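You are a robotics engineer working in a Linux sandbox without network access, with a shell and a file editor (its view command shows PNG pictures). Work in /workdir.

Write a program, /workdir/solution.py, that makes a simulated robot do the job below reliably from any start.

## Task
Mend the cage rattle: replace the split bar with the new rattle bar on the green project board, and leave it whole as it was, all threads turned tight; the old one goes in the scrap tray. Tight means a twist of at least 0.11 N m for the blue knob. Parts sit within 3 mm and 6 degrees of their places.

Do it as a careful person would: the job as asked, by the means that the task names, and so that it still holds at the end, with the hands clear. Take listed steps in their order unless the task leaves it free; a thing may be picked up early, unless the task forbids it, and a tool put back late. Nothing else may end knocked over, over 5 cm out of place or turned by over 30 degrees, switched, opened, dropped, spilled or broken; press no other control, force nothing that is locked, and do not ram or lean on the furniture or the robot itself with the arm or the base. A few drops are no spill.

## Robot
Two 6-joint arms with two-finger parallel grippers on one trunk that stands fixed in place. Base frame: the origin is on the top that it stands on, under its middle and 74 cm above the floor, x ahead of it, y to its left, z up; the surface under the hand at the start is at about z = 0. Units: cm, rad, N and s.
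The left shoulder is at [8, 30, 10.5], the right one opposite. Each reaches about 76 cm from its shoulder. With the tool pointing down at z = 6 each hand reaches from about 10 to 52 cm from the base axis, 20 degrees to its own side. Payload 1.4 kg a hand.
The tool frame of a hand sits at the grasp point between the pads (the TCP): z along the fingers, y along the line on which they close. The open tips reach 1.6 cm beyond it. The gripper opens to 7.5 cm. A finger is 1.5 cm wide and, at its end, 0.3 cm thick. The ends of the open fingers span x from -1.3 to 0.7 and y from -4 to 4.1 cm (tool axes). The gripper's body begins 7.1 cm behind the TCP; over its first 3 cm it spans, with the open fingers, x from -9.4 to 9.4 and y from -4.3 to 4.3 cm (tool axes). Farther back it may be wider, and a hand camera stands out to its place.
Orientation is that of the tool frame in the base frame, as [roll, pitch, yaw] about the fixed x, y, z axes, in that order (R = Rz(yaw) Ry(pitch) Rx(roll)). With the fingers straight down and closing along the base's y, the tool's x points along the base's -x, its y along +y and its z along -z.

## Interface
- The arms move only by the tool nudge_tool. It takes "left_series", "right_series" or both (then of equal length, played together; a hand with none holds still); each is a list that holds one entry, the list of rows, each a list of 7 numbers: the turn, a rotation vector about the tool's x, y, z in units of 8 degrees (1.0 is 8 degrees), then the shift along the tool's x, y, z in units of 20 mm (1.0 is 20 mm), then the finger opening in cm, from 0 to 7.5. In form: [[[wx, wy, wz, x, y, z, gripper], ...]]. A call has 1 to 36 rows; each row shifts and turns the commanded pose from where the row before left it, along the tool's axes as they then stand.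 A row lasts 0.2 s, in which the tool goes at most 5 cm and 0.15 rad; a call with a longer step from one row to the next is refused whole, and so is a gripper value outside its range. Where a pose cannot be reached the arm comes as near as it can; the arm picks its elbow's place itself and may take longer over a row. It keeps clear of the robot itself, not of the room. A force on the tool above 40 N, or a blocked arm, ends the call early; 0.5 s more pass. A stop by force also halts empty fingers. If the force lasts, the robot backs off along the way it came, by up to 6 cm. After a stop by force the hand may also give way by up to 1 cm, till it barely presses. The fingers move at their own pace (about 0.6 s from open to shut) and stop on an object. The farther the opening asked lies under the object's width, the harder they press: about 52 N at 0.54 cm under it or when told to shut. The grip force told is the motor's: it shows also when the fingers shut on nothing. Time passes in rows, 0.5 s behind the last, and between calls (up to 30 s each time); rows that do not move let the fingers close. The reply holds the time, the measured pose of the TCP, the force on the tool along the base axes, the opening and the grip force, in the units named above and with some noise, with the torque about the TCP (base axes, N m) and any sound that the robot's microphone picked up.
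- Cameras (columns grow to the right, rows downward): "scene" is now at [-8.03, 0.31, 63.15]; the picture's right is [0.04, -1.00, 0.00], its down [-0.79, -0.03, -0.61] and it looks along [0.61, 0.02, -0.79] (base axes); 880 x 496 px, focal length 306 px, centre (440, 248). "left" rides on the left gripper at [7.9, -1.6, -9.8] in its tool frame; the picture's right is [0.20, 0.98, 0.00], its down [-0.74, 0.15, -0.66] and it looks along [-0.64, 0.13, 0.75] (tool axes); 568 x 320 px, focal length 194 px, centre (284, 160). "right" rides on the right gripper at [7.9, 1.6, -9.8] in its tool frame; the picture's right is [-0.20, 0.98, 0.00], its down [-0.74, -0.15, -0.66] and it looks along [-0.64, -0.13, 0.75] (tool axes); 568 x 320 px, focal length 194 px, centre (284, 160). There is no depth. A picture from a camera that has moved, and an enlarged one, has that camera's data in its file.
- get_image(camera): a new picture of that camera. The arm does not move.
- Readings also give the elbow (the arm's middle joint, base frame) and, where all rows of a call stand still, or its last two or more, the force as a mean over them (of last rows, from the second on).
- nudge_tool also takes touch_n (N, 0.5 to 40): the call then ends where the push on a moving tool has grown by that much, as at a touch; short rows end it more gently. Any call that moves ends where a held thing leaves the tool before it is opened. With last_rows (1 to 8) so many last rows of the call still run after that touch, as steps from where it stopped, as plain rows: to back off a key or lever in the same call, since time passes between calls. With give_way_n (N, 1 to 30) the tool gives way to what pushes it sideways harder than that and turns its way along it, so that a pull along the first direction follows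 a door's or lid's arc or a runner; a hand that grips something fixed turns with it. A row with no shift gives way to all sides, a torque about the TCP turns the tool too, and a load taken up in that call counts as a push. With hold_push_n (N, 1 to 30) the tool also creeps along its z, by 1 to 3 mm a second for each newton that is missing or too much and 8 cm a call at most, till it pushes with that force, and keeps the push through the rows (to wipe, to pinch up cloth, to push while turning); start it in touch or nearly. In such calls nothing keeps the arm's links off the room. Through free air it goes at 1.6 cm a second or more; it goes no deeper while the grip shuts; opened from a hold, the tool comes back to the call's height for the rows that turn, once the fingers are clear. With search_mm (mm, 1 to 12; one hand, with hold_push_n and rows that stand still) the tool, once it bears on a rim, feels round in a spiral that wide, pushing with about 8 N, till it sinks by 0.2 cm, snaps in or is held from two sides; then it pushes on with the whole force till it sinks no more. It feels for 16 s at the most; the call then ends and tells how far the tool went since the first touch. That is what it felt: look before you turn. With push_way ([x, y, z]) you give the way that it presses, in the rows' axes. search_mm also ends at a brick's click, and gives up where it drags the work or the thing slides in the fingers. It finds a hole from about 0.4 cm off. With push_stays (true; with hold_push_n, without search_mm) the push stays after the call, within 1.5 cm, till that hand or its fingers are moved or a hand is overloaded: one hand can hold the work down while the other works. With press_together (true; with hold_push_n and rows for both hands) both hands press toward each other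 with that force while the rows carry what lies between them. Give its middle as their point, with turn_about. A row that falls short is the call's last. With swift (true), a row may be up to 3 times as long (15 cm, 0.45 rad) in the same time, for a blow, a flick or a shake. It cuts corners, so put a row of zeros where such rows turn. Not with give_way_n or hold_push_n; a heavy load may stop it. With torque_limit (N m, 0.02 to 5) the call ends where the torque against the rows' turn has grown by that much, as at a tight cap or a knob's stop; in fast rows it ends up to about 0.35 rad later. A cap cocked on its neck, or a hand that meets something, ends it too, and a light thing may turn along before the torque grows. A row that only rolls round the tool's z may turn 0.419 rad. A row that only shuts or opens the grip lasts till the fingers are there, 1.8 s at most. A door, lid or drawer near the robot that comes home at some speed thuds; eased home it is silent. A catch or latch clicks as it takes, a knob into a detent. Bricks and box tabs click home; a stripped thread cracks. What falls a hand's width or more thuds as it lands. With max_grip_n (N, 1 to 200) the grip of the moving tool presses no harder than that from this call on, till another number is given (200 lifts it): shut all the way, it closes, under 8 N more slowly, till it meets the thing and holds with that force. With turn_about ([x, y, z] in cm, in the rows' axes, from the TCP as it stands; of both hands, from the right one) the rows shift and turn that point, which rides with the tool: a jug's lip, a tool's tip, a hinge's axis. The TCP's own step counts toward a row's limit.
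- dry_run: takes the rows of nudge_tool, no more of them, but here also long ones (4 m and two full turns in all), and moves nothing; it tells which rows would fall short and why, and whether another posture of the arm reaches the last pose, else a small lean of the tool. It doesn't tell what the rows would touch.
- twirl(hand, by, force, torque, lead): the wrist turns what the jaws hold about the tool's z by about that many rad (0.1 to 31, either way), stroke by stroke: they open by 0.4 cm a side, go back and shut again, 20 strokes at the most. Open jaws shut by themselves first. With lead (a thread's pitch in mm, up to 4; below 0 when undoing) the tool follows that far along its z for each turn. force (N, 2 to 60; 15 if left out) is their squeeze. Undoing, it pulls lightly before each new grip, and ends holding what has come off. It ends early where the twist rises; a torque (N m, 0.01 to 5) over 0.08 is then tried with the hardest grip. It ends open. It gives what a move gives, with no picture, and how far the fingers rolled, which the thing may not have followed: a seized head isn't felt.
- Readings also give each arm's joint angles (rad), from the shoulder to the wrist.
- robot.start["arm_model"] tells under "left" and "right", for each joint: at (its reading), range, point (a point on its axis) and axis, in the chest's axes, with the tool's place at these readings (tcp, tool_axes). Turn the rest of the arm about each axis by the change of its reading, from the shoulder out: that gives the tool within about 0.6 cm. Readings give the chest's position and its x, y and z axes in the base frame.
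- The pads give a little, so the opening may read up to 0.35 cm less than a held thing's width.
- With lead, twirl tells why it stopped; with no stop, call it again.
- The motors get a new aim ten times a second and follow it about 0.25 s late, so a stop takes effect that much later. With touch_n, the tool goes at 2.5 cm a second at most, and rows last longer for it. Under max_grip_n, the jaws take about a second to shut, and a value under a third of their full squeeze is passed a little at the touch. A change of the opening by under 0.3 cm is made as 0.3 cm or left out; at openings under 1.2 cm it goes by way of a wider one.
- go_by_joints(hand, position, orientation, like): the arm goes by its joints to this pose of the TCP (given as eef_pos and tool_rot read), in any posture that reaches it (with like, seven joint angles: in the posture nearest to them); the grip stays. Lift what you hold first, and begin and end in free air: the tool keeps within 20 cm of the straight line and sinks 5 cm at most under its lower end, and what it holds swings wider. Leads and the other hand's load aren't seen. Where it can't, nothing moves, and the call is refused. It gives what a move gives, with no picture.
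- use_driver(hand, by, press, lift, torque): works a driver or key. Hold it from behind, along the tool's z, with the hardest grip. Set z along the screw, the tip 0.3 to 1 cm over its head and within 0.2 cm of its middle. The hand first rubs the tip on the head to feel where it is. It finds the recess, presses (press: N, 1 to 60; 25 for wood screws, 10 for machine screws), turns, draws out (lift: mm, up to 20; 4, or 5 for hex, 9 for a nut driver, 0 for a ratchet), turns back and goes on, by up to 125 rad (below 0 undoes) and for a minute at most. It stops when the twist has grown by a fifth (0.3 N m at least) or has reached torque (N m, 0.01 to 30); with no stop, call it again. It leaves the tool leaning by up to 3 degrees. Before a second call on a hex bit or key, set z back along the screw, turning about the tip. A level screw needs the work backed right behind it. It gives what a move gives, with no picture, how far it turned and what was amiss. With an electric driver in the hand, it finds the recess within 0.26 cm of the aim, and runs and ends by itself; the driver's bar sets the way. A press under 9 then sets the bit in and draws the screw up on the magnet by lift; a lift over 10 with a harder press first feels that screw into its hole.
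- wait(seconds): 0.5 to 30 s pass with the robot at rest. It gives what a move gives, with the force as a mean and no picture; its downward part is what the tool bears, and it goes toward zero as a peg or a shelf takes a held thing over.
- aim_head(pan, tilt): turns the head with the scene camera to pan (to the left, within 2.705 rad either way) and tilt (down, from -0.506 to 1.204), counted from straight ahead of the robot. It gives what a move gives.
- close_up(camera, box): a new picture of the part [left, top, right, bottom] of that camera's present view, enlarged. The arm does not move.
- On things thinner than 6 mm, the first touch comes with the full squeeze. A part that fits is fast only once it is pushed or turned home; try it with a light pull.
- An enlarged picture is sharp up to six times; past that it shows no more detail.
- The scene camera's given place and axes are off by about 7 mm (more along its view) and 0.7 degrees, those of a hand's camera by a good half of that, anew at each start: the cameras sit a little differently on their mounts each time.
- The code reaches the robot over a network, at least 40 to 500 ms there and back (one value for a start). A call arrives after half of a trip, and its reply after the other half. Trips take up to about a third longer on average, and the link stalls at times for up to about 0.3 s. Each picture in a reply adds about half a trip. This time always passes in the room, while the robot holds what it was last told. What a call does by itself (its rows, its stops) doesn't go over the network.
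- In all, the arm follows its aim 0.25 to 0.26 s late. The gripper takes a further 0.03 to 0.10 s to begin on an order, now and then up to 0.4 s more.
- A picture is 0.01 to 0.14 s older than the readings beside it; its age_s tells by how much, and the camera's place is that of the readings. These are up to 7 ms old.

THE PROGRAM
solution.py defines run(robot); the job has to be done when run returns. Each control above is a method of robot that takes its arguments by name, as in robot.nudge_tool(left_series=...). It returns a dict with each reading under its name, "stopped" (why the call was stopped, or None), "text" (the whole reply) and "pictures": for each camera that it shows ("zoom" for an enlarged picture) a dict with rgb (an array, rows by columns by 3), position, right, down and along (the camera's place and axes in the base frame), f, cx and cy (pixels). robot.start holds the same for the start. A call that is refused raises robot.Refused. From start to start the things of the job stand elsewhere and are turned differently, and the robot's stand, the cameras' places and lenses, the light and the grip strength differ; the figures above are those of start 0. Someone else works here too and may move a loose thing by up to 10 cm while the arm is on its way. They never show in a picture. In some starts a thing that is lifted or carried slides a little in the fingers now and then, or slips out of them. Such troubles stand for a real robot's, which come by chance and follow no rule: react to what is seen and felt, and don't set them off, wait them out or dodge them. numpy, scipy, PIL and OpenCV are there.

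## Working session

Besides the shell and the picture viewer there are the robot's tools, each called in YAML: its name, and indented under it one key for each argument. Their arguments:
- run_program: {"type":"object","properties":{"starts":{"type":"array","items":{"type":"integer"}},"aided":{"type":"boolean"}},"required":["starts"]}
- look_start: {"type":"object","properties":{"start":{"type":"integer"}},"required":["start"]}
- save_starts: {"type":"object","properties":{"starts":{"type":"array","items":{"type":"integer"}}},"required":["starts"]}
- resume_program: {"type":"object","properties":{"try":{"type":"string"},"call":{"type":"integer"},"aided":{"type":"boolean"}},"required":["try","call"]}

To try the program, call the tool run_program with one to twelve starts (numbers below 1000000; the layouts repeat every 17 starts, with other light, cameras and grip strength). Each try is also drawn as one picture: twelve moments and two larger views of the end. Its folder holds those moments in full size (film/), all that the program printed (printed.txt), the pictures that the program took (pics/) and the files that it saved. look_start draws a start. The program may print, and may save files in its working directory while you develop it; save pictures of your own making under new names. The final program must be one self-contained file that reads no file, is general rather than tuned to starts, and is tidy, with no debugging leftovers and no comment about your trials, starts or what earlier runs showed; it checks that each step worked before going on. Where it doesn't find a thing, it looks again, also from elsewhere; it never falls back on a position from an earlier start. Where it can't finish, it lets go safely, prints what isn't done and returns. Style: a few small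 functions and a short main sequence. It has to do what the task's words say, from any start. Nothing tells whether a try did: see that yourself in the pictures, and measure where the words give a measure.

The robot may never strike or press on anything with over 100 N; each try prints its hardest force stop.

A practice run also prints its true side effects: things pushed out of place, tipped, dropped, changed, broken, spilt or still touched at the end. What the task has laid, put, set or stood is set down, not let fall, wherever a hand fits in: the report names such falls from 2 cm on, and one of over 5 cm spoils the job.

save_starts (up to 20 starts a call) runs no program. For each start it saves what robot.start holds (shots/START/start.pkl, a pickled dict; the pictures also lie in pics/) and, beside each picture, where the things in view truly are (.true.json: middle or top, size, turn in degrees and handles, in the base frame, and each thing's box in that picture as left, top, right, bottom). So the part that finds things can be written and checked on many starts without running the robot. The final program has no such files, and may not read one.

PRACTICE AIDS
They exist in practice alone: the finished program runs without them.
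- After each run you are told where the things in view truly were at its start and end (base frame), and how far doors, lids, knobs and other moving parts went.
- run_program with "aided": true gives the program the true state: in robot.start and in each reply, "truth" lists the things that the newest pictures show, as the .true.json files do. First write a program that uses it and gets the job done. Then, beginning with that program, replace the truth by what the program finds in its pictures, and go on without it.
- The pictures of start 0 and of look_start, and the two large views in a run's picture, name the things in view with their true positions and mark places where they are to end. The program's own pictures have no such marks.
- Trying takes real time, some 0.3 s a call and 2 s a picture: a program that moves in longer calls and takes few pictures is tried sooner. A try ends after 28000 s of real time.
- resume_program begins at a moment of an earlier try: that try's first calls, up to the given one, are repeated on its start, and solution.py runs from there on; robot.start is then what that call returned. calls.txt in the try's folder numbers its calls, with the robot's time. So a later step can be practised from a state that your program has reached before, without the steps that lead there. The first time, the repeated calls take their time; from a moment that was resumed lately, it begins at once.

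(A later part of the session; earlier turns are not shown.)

```bash
cd /workdir; sed -n 941,1320p solution.py
```

```text
        for _ in range(4):
            place, poses = self.thing(whole).place, plan()
            self.travel(arm, *poses[0])
            if self.refresh(whole, self.look(arm)) and flat(self.thing(whole).place - place) < 1:
                return [(tcp + self.thing(whole).place - place, axes) for tcp, axes in poses]
            self.rest(arm)
            self.find(whole)
        raise Trouble(f"the {arm.hand} hand does not see the {whole}")


# ---------------------------------------------------------------- handling

# How a thing is held: where on it the pads close, how far beyond the TCP, the opening, its width and the squeeze.
Grasp = collections.namedtuple("Grasp", "height depth opening width squeeze")
KNOB_GRASP, TOP_GRASP = Grasp(1.05, 0.95, 4.4, 2.65, 40), Grasp(2.2, 1.1, 4.6, 3.0, 30)
BAR_GRASP, LYING_BAR_GRASP = Grasp(6.3, 0.6, 2.4, 0.95, 25), Grasp(6.3, 1.45, 2.4, 0.95, 25)
IN_HAND, AT_KNOWN_HEIGHT = (0.3, 0.3, 0.3, 0.06, 0.06, 0.06), (0.3, 0.3, 0, 0.06, 0.06, 0.06)
# The knob is turned by its upper half, so that the fingertips stay off the hub of the top.
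TURNING_HEIGHT = 1.35
HOLD_FORCE = -22 * UP
RISING_TWIST, ENOUGH_TWIST, AMPLE_TWIST = 0.12, 0.15, 0.19


def grasp_of(thing):
    return {"knob": KNOB_GRASP, "top": TOP_GRASP}.get(thing.name, LYING_BAR_GRASP if thing.tilt > 1 else BAR_GRASP)


def grasp_poses(thing, yaw, lean, lower=0.0):
    """The hand over a thing and round it, that much lower on it than usual."""
    grasp = grasp_of(thing)
    tcp, axes = pinching(thing.point((grasp.height - lower) * UP), grasp.depth, yaw, lean)
    return [(tcp + 3.5 * UP, axes), (tcp, axes)]


def shut_on(arm, thing):
    grasp = grasp_of(thing)
    arm.fingers(0, max_grip_n=grasp.squeeze)
    if abs(arm.width - grasp.width) > 0.4:
        arm.fingers(grasp.opening)
        raise Trouble(f"the {arm.hand} hand did not get hold of the {thing.name}")


def take(bench, arm, key, plan):
    """Shuts the hand on a thing, in the pose that plan picks, and draws it up."""
    arm.opening = grasp_of(bench.thing(key)).opening
    tcp, axes = bench.approach(arm, key, plan)[-1]
    thing, depth = bench.thing(key), grasp_of(bench.thing(key)).depth
    pinch = (tcp + depth * axes[:, 2] - thing.place) @ thing.axes[:, 2] * UP
    for above in (1.3, 0.0):
        arm.go([(bench.thing(key).point(pinch) - depth * axes[:, 2] + above * UP, axes)], step=1.0)
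        bench.refresh(key, bench.look(arm), (0.3, 0.3, 0, 0, 0, 0))
        arm.nudge(arm.tcp + depth * arm.axes[:, 2], bench.thing(key).point(pinch) + above * UP, 0.1 + 0.1 * above)
    shut_on(arm, bench.thing(key))
    arm.hold(bench.forget(key))
    draw_up(bench, arm)


def draw_up(bench, arm):
    """Lifts the load straight up till it is clear of its hole or of the post."""
    load, bar = arm.load, "bar" in arm.load.name
    on_post = not bar and flat(load.place - bench.foot.place) < 1.5
    rise = bench.foot.place[2] + POST_END + 0.7 - load.place[2] if on_post else 2.2 if bar else 1.0
    if rise > 0 and not arm.slide(load.place + rise * UP, stride=0.5):
        raise Trouble(f"the {load.name} does not come off")


def pick_up(bench, arm, key, leans, best_yaw=None):
    """Takes a thing from above, after standing it up if it has fallen over. The first of the leans is preferred."""
    def plan():
        thing = bench.thing(key)
        if thing.tilt > 0.1:
            raise Trouble(f"the {key} has fallen over")
        facing = arm.facing(thing.place)
        options = [(0.1 * abs(yaw - facing) + 0.3 * abs(lean - leans[0]) + (0.4 * abs(wrap(yaw - best_yaw)) if best_yaw else 0),
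                    grasp_poses(thing, yaw, lean)) for yaw in facing + np.arange(-1.65, 1.66, 0.15) for lean in leans]
        return bench.choose(arm, options, grasp_of(thing).opening, key)

    take(bench, arm, key, plan)


def pick_up_fallen(bench, key):
    """Takes a thing that has fallen over, the fingers leaning toward its lower end if they can; gives the arm that holds it."""
    def plan():
        thing, options = bench.thing(key), {}
        ways = [thing] + [thing.posed(thing.point(BAR_LENGTH * UP), thing.axes @ turn([np.pi, 0, 0]))] * ("bar" in key)
        for way, lower in itertools.product(ways, (0, 0.9, 1.8) if "bar" in key else (0,)):
            yaws = bearing(way.axes[:, 2]) + np.array([0, np.pi]) if 0.1 < way.tilt < 2.6 else np.arange(0, 6.28, 0.3)
            for yaw, lean in itertools.product(yaws, (0.65, 0.5, 0.3, 0.1, -0.1)):
                poses = grasp_poses(way, yaw, lean, lower)
                askew = np.arccos(-poses[0][1][:, 2] @ way.axes[:, 2])
                options[id(poses)] = way, (0.8 * askew + 0.1 * lower + 0.05 * abs(wrap(yaw - arm.facing(way.place))), poses)
        poses = bench.choose(arm, [option for _, option in options.values()], grasp_of(thing).opening, key)
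        bench.note(key, options[id(poses)][0])
        return poses

    if key == "top" and bench.thing(key).tilt > 2:
        raise Trouble("the top lies upside down and is too wide for the fingers")
    for arm in sorted((bench.left, bench.right), key=lambda arm: flat(bench.thing(key).place - arm.base)):
        try:
            plan()
        except Trouble:
            continue
        take(bench, arm, key, plan)
        return arm
    raise Trouble(f"neither hand can get at the fallen {key}")


def check_load(bench, arm, views, freedom=IN_HAND):
    """Measures how the thing sits in the hand; it may have slid or swung between the pads."""
    before, pads = arm.load, arm.tcp + arm.axes[:, 2]
    if arm.width < 0.5:
        raise Trouble(f"the {before.name} has slipped out of the {arm.hand} hand")
    views = [view for view in views if abs(before.axes[:, 2] @ unit(before.middle - view.eye)) < 0.92]
    if not views:
        return False
    thing, share = fit(before, views, freedom, bench.others())
    for angle, sag in itertools.product((0, -0.15, 0.15, -0.3, 0.3), (0, 0.6)) if share < 0.55 else ():
        swing = turn(angle * arm.axes[:, 1])
        other, better = fit(before.posed(pads + swing @ (before.place - pads) - sag * UP, swing @ before.axes),
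                            views, IN_HAND, bench.others())
        thing, share = (other, better) if better > share + 0.12 else (thing, share)
    if share > 0.3:
        arm.hold(thing)
    return share > 0.3


def righted(arm):
    """Tool axes that have the load upright, or as nearly so as leaves it lower than the gripper."""
    load = arm.load
    spin = load.tilt * unit(np.cross(load.axes[:, 2] - (load.tilt > 2.6) * arm.axes[:, 2], UP) + 1e-9)
    turned = (turn(share * spin) @ arm.axes for share in np.arange(1, 0, -0.02))
    skin = hand_points(0)[hand_points(0)[:, 2] < -3]
    return next((axes for axes in turned if (skin @ axes[2]).min() > (arm.grip.corners @ axes[2]).min() + 0.8), arm.axes)


def let_go(arm, rise):
    thing, arm.grip = arm.load, None
    arm.fingers(grasp_of(thing).opening)
    arm.go([(arm.tcp + rise * UP, arm.axes)], step=1.0)


def on_floor(arm, spot, axes):
    """Where the TCP is when the load, with the tool turned so, rests on that spot."""
    corners = arm.grip.corners @ axes.T
    return spot - corners[corners[:, 2] < corners[:, 2].min() + 0.05].mean(0) * UP - at(corners.mean(0), 0)


def park(bench, arm, distance):
    """Stands the load on a free spot of the board, about that far from the rattle, near the hand that needs it next."""
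    name, cylinders, options, upright = arm.load.name, bench.obstacles(arm), [], righted(arm)
    user = bench.right if name == "split bar" else bench.left
    radius, yaw = (3.7 if name == "top" else 1.5), yaw_of(upright)
    for spot in patch(bench.board.centre, BOARD_HALF[1], 2.0):
        room, reach = clearance(np.array([spot + UP]), cylinders) - radius, flat(spot - user.base)
        if bench.board.holds(spot, radius + 0.7) and reach > 23 and room > 1:
            awkward = 0.05 * abs(flat(spot - bench.foot.place) - distance) + 0.04 * reach + 0.8 * max(0, 3 - room)
            for swing in np.arange(-2, 2.01, 0.5):
                axes = turn((arm.facing(spot) + swing - yaw) * UP) @ upright
                cost = awkward + 0.05 * abs(swing) + 0.3 * (axes @ arm.grip.axes[:, 2]) @ heading(user.facing(spot))
                options.append((cost, [(on_floor(arm, spot, axes) + z * UP, axes) for z in (1.5, 0, 4)]))
    bench.travel(arm, *bench.choose(arm, options, grasp_of(arm.load).opening + 1.5)[0])
    if not check_load(bench, arm, bench.look(arm)):
        check_load(bench, arm, [bench.scene(arm.load.middle, 11)])
    axes = righted(arm)
    tcp = on_floor(arm, at(arm.load.middle, BOARD_Z), axes)
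    arm.go([(tcp + 0.5 * UP, axes)], step=1.0)
    arm.slide(tcp + axes @ arm.grip.place - 0.15 * UP, stride=0.2, force=6)
    load = arm.load
    bench.note(name, load.posed(at(load.place, BOARD_Z), turn(load.yaw * UP)))
    let_go(arm, 4.0)
    if load.tilt > 0.4 or not bench.refresh(name, bench.look(arm), least=0.6):
        bench.examine(name)


# ---------------------------------------------------------------- holding the foot down

def holds_foot(bench):
    """True if the right hand bears on the foot; it presses anew if it has let off."""
    arm = bench.right
    if not bench.in_cage or flat(arm.tcp + 1.6 * arm.axes[:, 2] - bench.foot.place) > 3.2:
        return False
    if arm.push < 12:
        arm.press(HOLD_FORCE, 1.6)
    return arm.push > 12


def keep_hold(bench):
    if not holds_foot(bench):
        raise Trouble("the right hand has no hold on the foot")


def hold_foot(bench):
    """The right hand's shut fingers bear on the foot, between two bars."""
    def plan():
        options = []
        for socket in SOCKETS:
            inward = bearing(bench.foot.axes @ socket)
            for slant, aside, roll in itertools.product((0, -0.3, 0.3), (0, -0.2, 0.2), (1, -1)):
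                tip = bench.foot.place + turn(inward * UP) @ [-2.5, aside, FOOT_TOP + 0.8]
                axes = pointing_down(inward + slant, 0.85) @ turn(roll * np.pi / 2 * UP)
                cost = 0.3 * abs(wrap(inward + slant - 1.25)) + 0.3 * abs(slant)
                options.append((cost + 0.05 * (axes[2, 1] < 0), [(tip - back * axes[:, 2], axes) for back in (7, 4, 1.6)]))
        return bench.choose(arm, options, 0.0)

    arm = bench.right
    if holds_foot(bench):
        return
    bench.rest(bench.left)
    arm.fingers(0, max_grip_n=40)
    _, near, there = bench.approach(arm, "rattle", plan)
    bench.in_cage = True
    arm.go([near])
    bench.look(arm)
    arm.go([there], step=1.0)
    arm.nudge(arm.tcp, there[0], 0.12)
    arm.go([(there[0] - 0.9 * UP, there[1])], step=0.3)
    arm.press(HOLD_FORCE, 1.6)
    bench.refresh("rattle", bench.look(arm))
    keep_hold(bench)


# ---------------------------------------------------------------- turning the knob

def knob_arc(bench):
    """The widest stroke round the knob that the left hand can make, as poses counterclockwise from the knob's place."""
    place, options = bench.foot.point(KNOB_SEAT * UP), []
    for half, lean, middle in itertools.product((1.05, 0.9, 0.7, 0.5), (0.3, 0.4, 0.5, 0.6), (0, -0.3, 0.3)):
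        yaws = bench.left.facing(place) + middle + np.linspace(-half, half, 5)
        arc = [pinching(place + TURNING_HEIGHT * UP, KNOB_GRASP.depth, yaw, lean) for yaw in yaws]
        options.append((-half + 0.7 * lean + 0.1 * abs(middle), arc + [(tcp + 1.2 * UP, axes) for tcp, axes in arc[::4]]))
    return [(tcp - place, axes) for tcp, axes in bench.choose(bench.left, options, KNOB_GRASP.opening, "knob")[:5]]


def sweep_of(arc):
    return wrap(yaw_of(arc[-1][1]) - yaw_of(arc[0][1]))


def round_knob(bench, arc):
    return [(bench.thing("knob").place + offset, axes) for offset, axes in arc]


def reach_knob(bench, sense):
    """Brings the open left hand round the knob; gives the arc of a stroke, counterclockwise if sense is 1."""
    def way_in(arc):
        tcp, axes = round_knob(bench, arc)[0]
        return [bench.left.eased(tcp + 3.5 * UP, axes), (tcp, axes)]

    bench.left.opening = KNOB_GRASP.opening
    bench.approach(bench.left, "knob", lambda: way_in(knob_arc(bench)[::sense]))
    arc = knob_arc(bench)[::sense]
    bench.left.go(way_in(arc), step=1.0)
    bench.look(bench.left)
    return arc


def watch_knob(bench):
    """How high the knob stands over its seat."""
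    for _ in range(2):
        views = bench.look(bench.left, bench.right)
        if bench.refresh("rattle", views) and bench.refresh("knob", views, (0, 0, 0.3, 0, 0, 0), 0.5):
            keep_hold(bench)
            return bench.mounted["knob"].place[2] - KNOB_SEAT
    raise Trouble("the knob is not on the rattle")


def grip_knob(bench, arc):
    bench.left.nudge(bench.left.tcp, round_knob(bench, arc)[0][0], 0.15, tries=3)
    shut_on(bench.left, KNOB)
    bench.left.hold(bench.thing("knob"))


def twist(arm, angle, bear=0.0, **options):
    """Turns the load about its upright axis, aiming bear cm too low; tells why the turn stopped early, if it did."""
    centre, turns = arm.load.place, [turn(share * angle * UP) for share in (0, 0.25, 0.5, 0.75, 1)]
    return arm.follow([(centre + rotation @ (arm.tcp - centre) - bear * UP, rotation @ arm.axes) for rotation in turns],
                      rest=1, **options)


def snug(arm, twists):
    """Bears on the knob and turns it on in short steps; gives by how much the twist (N m) exceeds that of free running."""
    arm.go([(arm.tcp - 0.45 * UP, arm.axes)])
    centre, tcp, axes, hard_steps = arm.load.place, arm.tcp, arm.axes, 0
    for step in range(1, 9):
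        rotation = turn(-0.1 * step * UP)
        arm.go([(centre + rotation @ (tcp - centre), rotation @ axes)], rest=3)
        twists.append(arm.reading("moment")[2])
        excess = np.mean(twists[-2:]) - np.clip(np.median(twists), 0.04, 0.1)
        hard_steps += excess > RISING_TWIST
        if hard_steps > 2 or step > 1 and excess > AMPLE_TWIST:
            break
    return excess


def stroke_back(bench, arc):
    arm = bench.left
    arm.grip = None
    arm.fingers(KNOB_GRASP.opening)
    arm.go([pose for pose in round_knob(bench, arc)[::-1]
            if np.trace(pose[1].T @ arc[0][1]) > np.trace(arm.axes.T @ arc[0][1]) + 0.02 or pose[1] is arc[0][1]])


def knob_is_free(bench):
    """Pulls lightly on the gripped knob and looks whether a gap opens between it and the top."""
    arm, start = bench.left, bench.left.load.place
    arm.slide(start + 0.5 * UP, stride=0.25, force=5)
    views = bench.look(arm, bench.right)
    knob, _ = fit(arm.load, views, (0.4, 0.4, 0.4, 0.06, 0.06, 0), [bench.rattle("knob")])
    top, _ = fit(bench.thing("top"), views, (0.4, 0.4, 0.3, 0.06, 0.06, 0), [bench.rattle("knob", "top"), knob])
    gap = (knob.place - top.place) @ top.axes[:, 2] - (KNOB_SEAT - TOP_SEAT)
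    if gap > 0.8:
        bench.mounted.pop("knob", None)
        arm.hold(knob)
        return True
    arm.slide(at(arm.load.place, start[2]), force=8)
    return False


def unscrew(bench):
    """Turns the knob off the post; the left hand is left holding it."""
    arc = reach_knob(bench, 1)
    for _ in range(int(70 / sweep_of(arc))):
        rise = watch_knob(bench)
        grip_knob(bench, arc)
        if twist(bench.left, sweep_of(arc), bear=0.3 * (rise < 0.45)):
            break
        if rise > 0.48 and knob_is_free(bench):
            return draw_up(bench, bench.left)
        stroke_back(bench, arc)
    raise Trouble("the knob does not come loose")


def cage_twisted(bench):
    """True if a bar leans round the post, as it does when the top has been dragged along with the knob."""
    views = bench.look(bench.left, bench.right)
    bars = [fit(bench.thing(key), views, (0.3, 0.3, 0, 0.1, 0.1, 0), bench.others(key))[0] for key in range(len(SOCKETS))]
    return min(bar.axes[:, 2] @ unit(np.cross(UP, bar.place - bench.foot.place)) for bar in bars) < -0.023


def slacken(bench, arc):
    """Turns the knob back till the cage has sprung straight."""
    for _ in range(5):
        stroke_back(bench, arc[::-1])
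        watch_knob(bench)
        grip_knob(bench, arc[::-1])
        twist(bench.left, -sweep_of(arc))
        stroke_back(bench, arc)
        if not cage_twisted(bench):
            return
    raise Trouble("the cage stays twisted")


def screw_down(bench, arc):
    """Runs the knob down in long strokes, then tightens it in short steps till the twist is ample or drags the foot along."""
    arm, twists, close, rise = bench.left, [0.07] * 4, False, watch_knob(bench)
    yaw = bench.foot.yaw
    for _ in range(int(80 / -sweep_of(arc))):
        excess = 0.0
        grip_knob(bench, arc)
        if close or rise < 0.06:
            excess = snug(arm, twists)
        elif twist(arm, sweep_of(arc), bear=0.3, torque_limit=0.25 if rise < 0.12 else 0.6):
            close = rise < 0.12
            bench.right.press(HOLD_FORCE, 1.6)
        stroke_back(bench, arc)
        rise = watch_knob(bench)
        if rise < 0.12 and excess > (ENOUGH_TWIST if wrap(yaw - bench.foot.yaw) > 0.12 else AMPLE_TWIST):
            if not cage_twisted(bench):
                print(f"The knob has taken a twist of {excess:.2f} N m.")
                return arm.go([arm.eased(arm.tcp + 3.5 * UP, arm.axes)], step=1.0)
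            slacken(bench, arc)
    raise Trouble("the knob does not get tight")


# ---------------------------------------------------------------- the split bar

def blemishes(bench, view):
    """For each bar of the rattle: how many spots of it are cracked or browner than most, and how many are seen."""
    insets = np.array([0.15, 0.27, 0.38, 0.5]) * view.scale(bench.foot.place)
    spots = [np.vstack([view.pixels(points) - inset * normals for inset in insets])
             for key in range(len(SOCKETS)) for _, points, normals in bench.thing(key).outline(view, bench.others(key))]
```

```bash
cd /workdir; sed -n 1321,1640p solution.py
```

```text
    red, green, blue = np.moveaxis(cv2.GaussianBlur(view.rgb.astype(np.float32), (0, 0), 0.8), -1, 0)
    hue = (red - green) / np.maximum(red - blue, 1)
    odd = np.float32((hue < np.nanmedian(sample(hue, np.vstack(spots))) - 0.05) & (red > green))
    return np.array([[np.nansum(sample(odd, pixels)), len(pixels)] for pixels in spots])


def spot_split_bar(bench):
    """The socket of the one bar that is not plain orange all along."""
    counts, middle = np.zeros((len(SOCKETS), 2)), 4 * UP
    for swing in (0.0, 0.6, -0.6, 0.3):
        bench.watch(bench.right, bench.foot.place, [bench.right.facing(bench.foot.place) + 0.9 + swing])
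        for view in bench.look(bench.right):
            view = bench.right.close_up(view, bench.foot.place + middle, 13 * view.scale(bench.foot.place))
            if bench.refresh("rattle", [view], least=0.5):
                counts += blemishes(bench, view)
                break
        else:
            bench.find("rattle")
            counts = blemishes(bench, bench.scene(bench.foot.place + middle, 17))
        shares = counts[:, 0] / np.maximum(counts[:, 1], 100)
        if shares.max() > 2 * np.sort(shares)[-2] + 0.15:
            return int(np.argmax(shares))
    raise Trouble("the split bar cannot be told from the others")


def outward(bench):
    return unit(at(bench.foot.axes @ SOCKETS[bench.gap], 0))


def scrapped(bench):
    bar = bench.thing("split bar")
    return bar.tilt > 1.4 and bench.in_tray(bar.point([UP, (BAR_LENGTH - 1) * UP])).all()


def lay_in_tray(bench, arm):
    """Rests the upright bar's lower end in the tray and lets it swing down between the loosened fingers."""
    def plan():
        tray, options = bench.thing("tray").place, []
        for swing, lean in itertools.product(np.arange(-1.2, 1.3, 0.3), (0.1, 0.25, 0.4, 0.55)):
            yaw = arm.facing(tray) + swing
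            axes, end = pointing_down(yaw, lean), tray - 4 * heading(yaw) + (TRAY_FLOOR + 0.25) * UP
            slope = np.arccos((axes @ arm.grip.axes)[2, 2])
            arc = [(end + (BAR_GRASP.height - 0.1) * (np.sin(angle) * heading(yaw) + np.cos(angle) * UP)
                    - BAR_GRASP.depth * axes[:, 2], axes) for angle in np.linspace(slope, 1.39, 6)[1:]]
            first = end - axes @ arm.grip.place
            options.append((lean + 0.1 * abs(swing), [(first + 3 * UP, axes), (first, axes)] + arc))
        return bench.choose(arm, options, BAR_GRASP.opening, "tray")

    _, first, *arc = bench.approach(arm, "tray", plan)
    arm.go([(first[0] + 0.6 * UP, first[1])], step=1.0)
    arm.slide(arm.load.place + first[0] - arm.tcp, force=5)
    arm.fingers(0, max_grip_n=5)
    arm.go(arc, step=0.6)


# ---------------------------------------------------------------- putting parts on the rattle

def placing_options(bench, arm, seat, yaws, hover):
    """Poses that have the load upright on a seat of the rattle, at these turns against the foot."""
    options = []
    for yaw in yaws:
        axes = bench.foot.axes @ turn(yaw * UP) @ arm.grip.axes.T
        tcp = bench.foot.point(seat) - axes @ arm.grip.place
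        swing = wrap(yaw_of(axes) - arm.facing(tcp))
        options += [(0.1 * abs(swing), [(tcp + hover * UP, axes), (tcp, axes)])] * int(abs(swing) < 1.9)
    return options


def sight_load(bench, arm, freedom=IN_HAND):
    """Measures the rattle and the load with both hands' cameras."""
    views = bench.look(arm, bench.right)
    if not bench.refresh("rattle", views):
        raise Trouble("the rattle is not where it was")
    if not check_load(bench, arm, views, freedom):
        raise Trouble(f"the {arm.grip.name} is not to be seen in the hand")


def aim_load(bench, arm, seat, height, yaw=None, lean=0.03):
    """Brings the load down to stand that high over a seat, at this turn against the foot, upright within lean."""
    sight_load(bench, arm)
    for _ in range(3):
        if yaw is None:
            axes = righted(arm) if arm.load.tilt > lean / 2 else arm.axes
        else:
            axes = turn((bench.foot.yaw + yaw) * UP) @ arm.grip.axes.T
        arm.go([(bench.foot.point(seat) + (height + 1.0) * UP - axes @ arm.grip.place, axes)], step=1.0)
        arm.slide(bench.foot.point(seat) + (height + 0.4) * UP, stride=0.25)
        sight_load(bench, arm)
        if arm.load.tilt < lean and (yaw is None or abs(wrap(arm.load.yaw - bench.foot.yaw - yaw)) < 0.03):
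            break
    arm.slide(bench.foot.point(seat) + height * UP, stride=0.2)
    arm.nudge(arm.load.place, at(bench.foot.point(seat), arm.load.place[2]), 0.08, tries=5)


def goes_down(bench, arm, seat, height=0.0):
    """Lowers the load till it bears on something; True if it has then come down to that height over its seat."""
    arm.slide(bench.foot.point(seat) + (height - 0.15) * UP, stride=0.25, force=6)
    sight_load(bench, arm, AT_KNOWN_HEIGHT)
    if np.linalg.norm(arm.load.place - bench.foot.point(seat) - height * UP) < 0.4:
        return True
    arm.slide(at(arm.load.place, bench.foot.point(seat)[2] + 1.6))
    return False


def over_post(bench, arm, yaw):
    """Threads the top over the post's end."""
    seat, clear = TOP_SEAT * UP, POST_END - TOP_SEAT
    for _ in range(4):
        aim_load(bench, arm, seat, clear + 0.2, yaw)
        if arm.slide(bench.foot.point(seat) + 2.3 * UP, force=6):
            return
        arm.slide(at(arm.load.place, bench.foot.point(seat)[2] + clear + 0.6))
    raise Trouble("the top does not go over the post")


def start_knob(bench):
    """Sets the knob on the post and turns it till its thread has caught; gives the arc of the strokes."""
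    arm, seat, arc = bench.left, KNOB_SEAT * UP, knob_arc(bench)[::-1]
    pick_up(bench, arm, "knob", [np.arccos(-arc[0][1][2, 2])])
    hold_foot(bench)
    for _ in range(4):
        bench.travel(arm, bench.foot.point(seat) + arc[0][0] + 2.0 * UP, arc[0][1])
        aim_load(bench, arm, seat, 0.95, lean=0.06)
        if goes_down(bench, arm, seat, 0.5):
            bench.mounted["knob"] = KNOB.posed(seat + 0.55 * UP)
            keep_hold(bench)
            twist(arm, sweep_of(arc))
            if not knob_is_free(bench):
                stroke_back(bench, arc)
                return arc
            draw_up(bench, arm)
    raise Trouble("the knob does not catch its thread")


# ---------------------------------------------------------------- the steps of the job

def survey(bench):
    """find the things on the board"""
    for arm in (bench.left, bench.right):
        for yaw in (0.6, 0.2, 1.0):
            side, arm.opening = np.sign(arm.base[1]), 7.5
            arm.go([(arm.base + [27, side, 15], pointing_down(yaw * side))])
            if arm.find_fingers():
                break
        else:
            raise Trouble(f"the {arm.hand} camera does not see its fingers")
    bench.find_board()
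    bench.find("rattle", [bench.rattle()])
    bench.find("tray", TRAY_POSES)
    bench.note("block", BLOCK.posed(bench.find("new bar", [SPARE_BAR]).place))


def put_aside(bench, key, distance):
    if flat(bench.thing(key).place - bench.foot.place) < 7:
        pick_up(bench, bench.left, key, (0.3, 0.45, 0.6))
        park(bench, bench.left, distance)


def take_knob_off(bench):
    """take the knob off"""
    if "knob" in bench.mounted:
        hold_foot(bench)
        unscrew(bench)
        park(bench, bench.left, 22)
    put_aside(bench, "knob", 22)


def take_top_off(bench):
    """take the top off"""
    put_aside(bench, "top", 11)


def scrap_split_bar(bench):
    """lay the split bar in the scrap tray"""
    arm = bench.right
    bench.rest(bench.left)
    bench.leave_cage()
    if bench.gap is None:
        bench.gap = spot_split_bar(bench)
        bench.mounted["split bar"] = bench.mounted.pop(bench.gap).named("split bar")
    if scrapped(bench):
        return
    pick_up(bench, arm, "split bar", (0.75, 0.6, 0.45, 0.3, 0.15))
    if flat(arm.load.place - bench.foot.place) < 4:
        bench.travel(arm, *arm.eased(arm.tcp + 3.5 * outward(bench), arm.axes), margin=0.5)
    check_load(bench, arm, bench.look(arm))
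    lay_in_tray(bench, arm)
    bench.note("split bar", arm.load)
    let_go(arm, 7.0)
    bench.rest(arm)
    bench.find("split bar", resting(BAR, [np.pi / 2], 0.17))
    if not scrapped(bench):
        raise Trouble("the split bar is not in the tray")


def fit_new_bar(bench):
    """stand the new bar in the free socket"""
    if bench.gap in bench.mounted:
        return
    arm, seat, across = bench.left, SOCKETS[bench.gap], bearing(outward(bench)) + np.pi / 2
    pick_up(bench, arm, "new bar", (0.3, 0.15, 0.4))
    arm.grip = BAR.named("new bar").posed(arm.grip.place, arm.grip.axes)
    bench.watch(bench.right, bench.foot.point(seat), [across, across + np.pi])
    tcp, axes = bench.choose(arm, placing_options(bench, arm, seat, np.arange(0, 6.28, 0.1), 2.3), BAR_GRASP.opening)[0]
    bench.travel(arm, tcp + 3.5 * outward(bench), axes)
    for _ in range(4):
        aim_load(bench, arm, seat, 1.2)
        if goes_down(bench, arm, seat):
            bench.mounted[bench.gap] = SEATED_BAR.posed(seat)
            return let_go(arm, 3.5)
    raise Trouble("the new bar does not go into its socket")


def put_top_back(bench):
    """put the top back"""
    arm, seat = bench.left, TOP_SEAT * UP
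    hold_foot(bench)
    pick_up(bench, arm, "top", (0.3, 0.45, 0.6), arm.facing(bench.foot.place) + bench.thing("top").yaw - bench.foot.yaw)
    hold_foot(bench)
    options = [(cost + 0.5 * (k > 0), poses) for k in range(5)
               for cost, poses in placing_options(bench, arm, seat, [k * 2 * np.pi / 5], POST_END - TOP_SEAT + 0.8)]
    tcp, axes = bench.choose(arm, options, TOP_GRASP.opening)[0]
    yaw = bearing((axes @ arm.grip.axes)[:, 0]) - bench.foot.yaw
    bench.travel(arm, tcp, axes)
    over_post(bench, arm, yaw)
    for change in np.radians([0, 7, -7, 14, -14, 21, -21, 28, -28, 35]):
        aim_load(bench, arm, seat, 1.3, yaw + change)
        if goes_down(bench, arm, seat):
            bench.mounted["top"] = TOP.posed(seat)
            return let_go(arm, 3.5)
    raise Trouble("the top does not go down on the bars")


def put_knob_back(bench):
    """screw the knob on tight"""
    hold_foot(bench)
    screw_down(bench, reach_knob(bench, -1) if "knob" in bench.mounted else start_knob(bench))


def finish(bench):
    """take the hands clear and see that the rattle stands whole"""
    bench.rest(bench.left, bench.right)
    bench.find("rattle")


STEPS = [survey, take_knob_off, take_top_off, scrap_split_bar, fit_new_bar, put_top_back, put_knob_back, finish]


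# ---------------------------------------------------------------- mishaps

def clear_hands(bench):
    """Takes both hands off the work, with what they still carry."""
    for arm in (bench.left, bench.right):
        if arm.grip is None:
            continue
        if arm.grip.name in bench.mounted:
            let_go(arm, 0.5)
        elif arm.width < 0.5:
            bench.lost[arm.grip.name] = arm.load
            let_go(arm, 0.5)
        elif flat(arm.load.place - bench.foot.place) < 4 and arm.load.place[2] < bench.foot.place[2] + POST_END:
            draw_up(bench, arm)
    bench.rest(bench.left, bench.right)


def put_down(bench):
    """Takes the hands clear, looks anew where everything is and sets down what they carry."""
    clear_hands(bench)
    bench.overview()
    for key in ["rattle"] + [key for key in bench.loose if key != "block"]:
        bench.find(key)
    for arm in (bench.left, bench.right):
        if arm.grip is not None:
            park(bench, arm, 15)
            bench.rest(arm)


def recover(bench):
    """After a mishap: finds what was dropped and stands up what has fallen over; a knob on its head takes two turns."""
    put_down(bench)
    for key in list(bench.lost) + ["knob"] * ("knob" in bench.loose and "top" in bench.mounted):
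        bench.examine(key)
    for key, _ in itertools.product(RESTING, range(3)):
        awkward = key in bench.loose and (bench.loose[key].tilt > 0.1 or key == bench.hemmed_in)
        if awkward and not (key == "split bar" and scrapped(bench)):
            arm, bench.hemmed_in = pick_up_fallen(bench, key), None
            park(bench, arm, 15)
            bench.rest(arm)


def give_up(bench, steps):
    """Sets down what the hands carry and tells what is left to do."""
    try:
        if steps[0] is not survey:
            put_down(bench)
    except (Trouble, bench.robot.Refused) as trouble:
        print(f"While letting go: {trouble}.")
    print("Not done: " + "; ".join(step.__doc__ for step in steps) + ".")


def run(robot):
    bench, steps, mishaps, upset = Bench(robot), list(STEPS), 0, False
    while steps and mishaps < 8:
        try:
            if upset and steps[0] is not survey:
                recover(bench)
            upset = False
            steps[0](bench)
            steps.pop(0)
        except (Trouble, robot.Refused) as trouble:
            print(f"While trying to {steps[0].__doc__}: {trouble}.")
            mishaps, upset = mishaps + 1, True
    if steps:
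        give_up(bench, steps)
    else:
        print("The rattle is mended, its knob is tight and the split bar lies in the scrap tray.")
```

```bash
cd /workdir; cp solution.py dev/final_2.py; python3 - <<'E'
import ast,builtins,sys
src=open('solution.py').read(); t=ast.parse(src)
defined=set(dir(builtins))
for n in ast.walk(t):
    if isinstance(n,(ast.FunctionDef,ast.ClassDef)): defined.add(n.name)
    elif isinstance(n,ast.Name) and isinstance(n.ctx,(ast.Store,ast.Del)): defined.add(n.id)
    elif isinstance(n,ast.arg): defined.add(n.arg)
    elif isinstance(n,ast.alias): defined.add((n.asname or n.name).split('.')[0])
    elif isinstance(n,ast.ExceptHandler) and n.name: defined.add(n.name)
used={n.id for n in ast.walk(t) if isinstance(n,ast.Name) and isinstance(n.ctx,ast.Load)}|{n.attr for n in ast.walk(t) if isinstance(n,ast.Attribute)}
print('undefined',{n.id for n in ast.walk(t) if isinstance(n,ast.Name) and isinstance(n.ctx,ast.Load)}-defined)
print('unused',[n.name for n in ast.walk(t) if isinstance(n,(ast.FunctionDef,ast.ClassDef)) and n.name not in used])
print('unused names',sorted({n.id for n in ast.walk(t) if isinstance(n,ast.Name) and isinstance(n.ctx,ast.Store)}-used))
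print('max line',max(map(len,src.split('\n'))))
E
grep -n "open(\|pickle\|truth" solution.py
```

```text
undefined set()
unused ['run', '__init__', '__init__', '__init__', '__init__', '__init__']
unused names ['_']
max line 128
```

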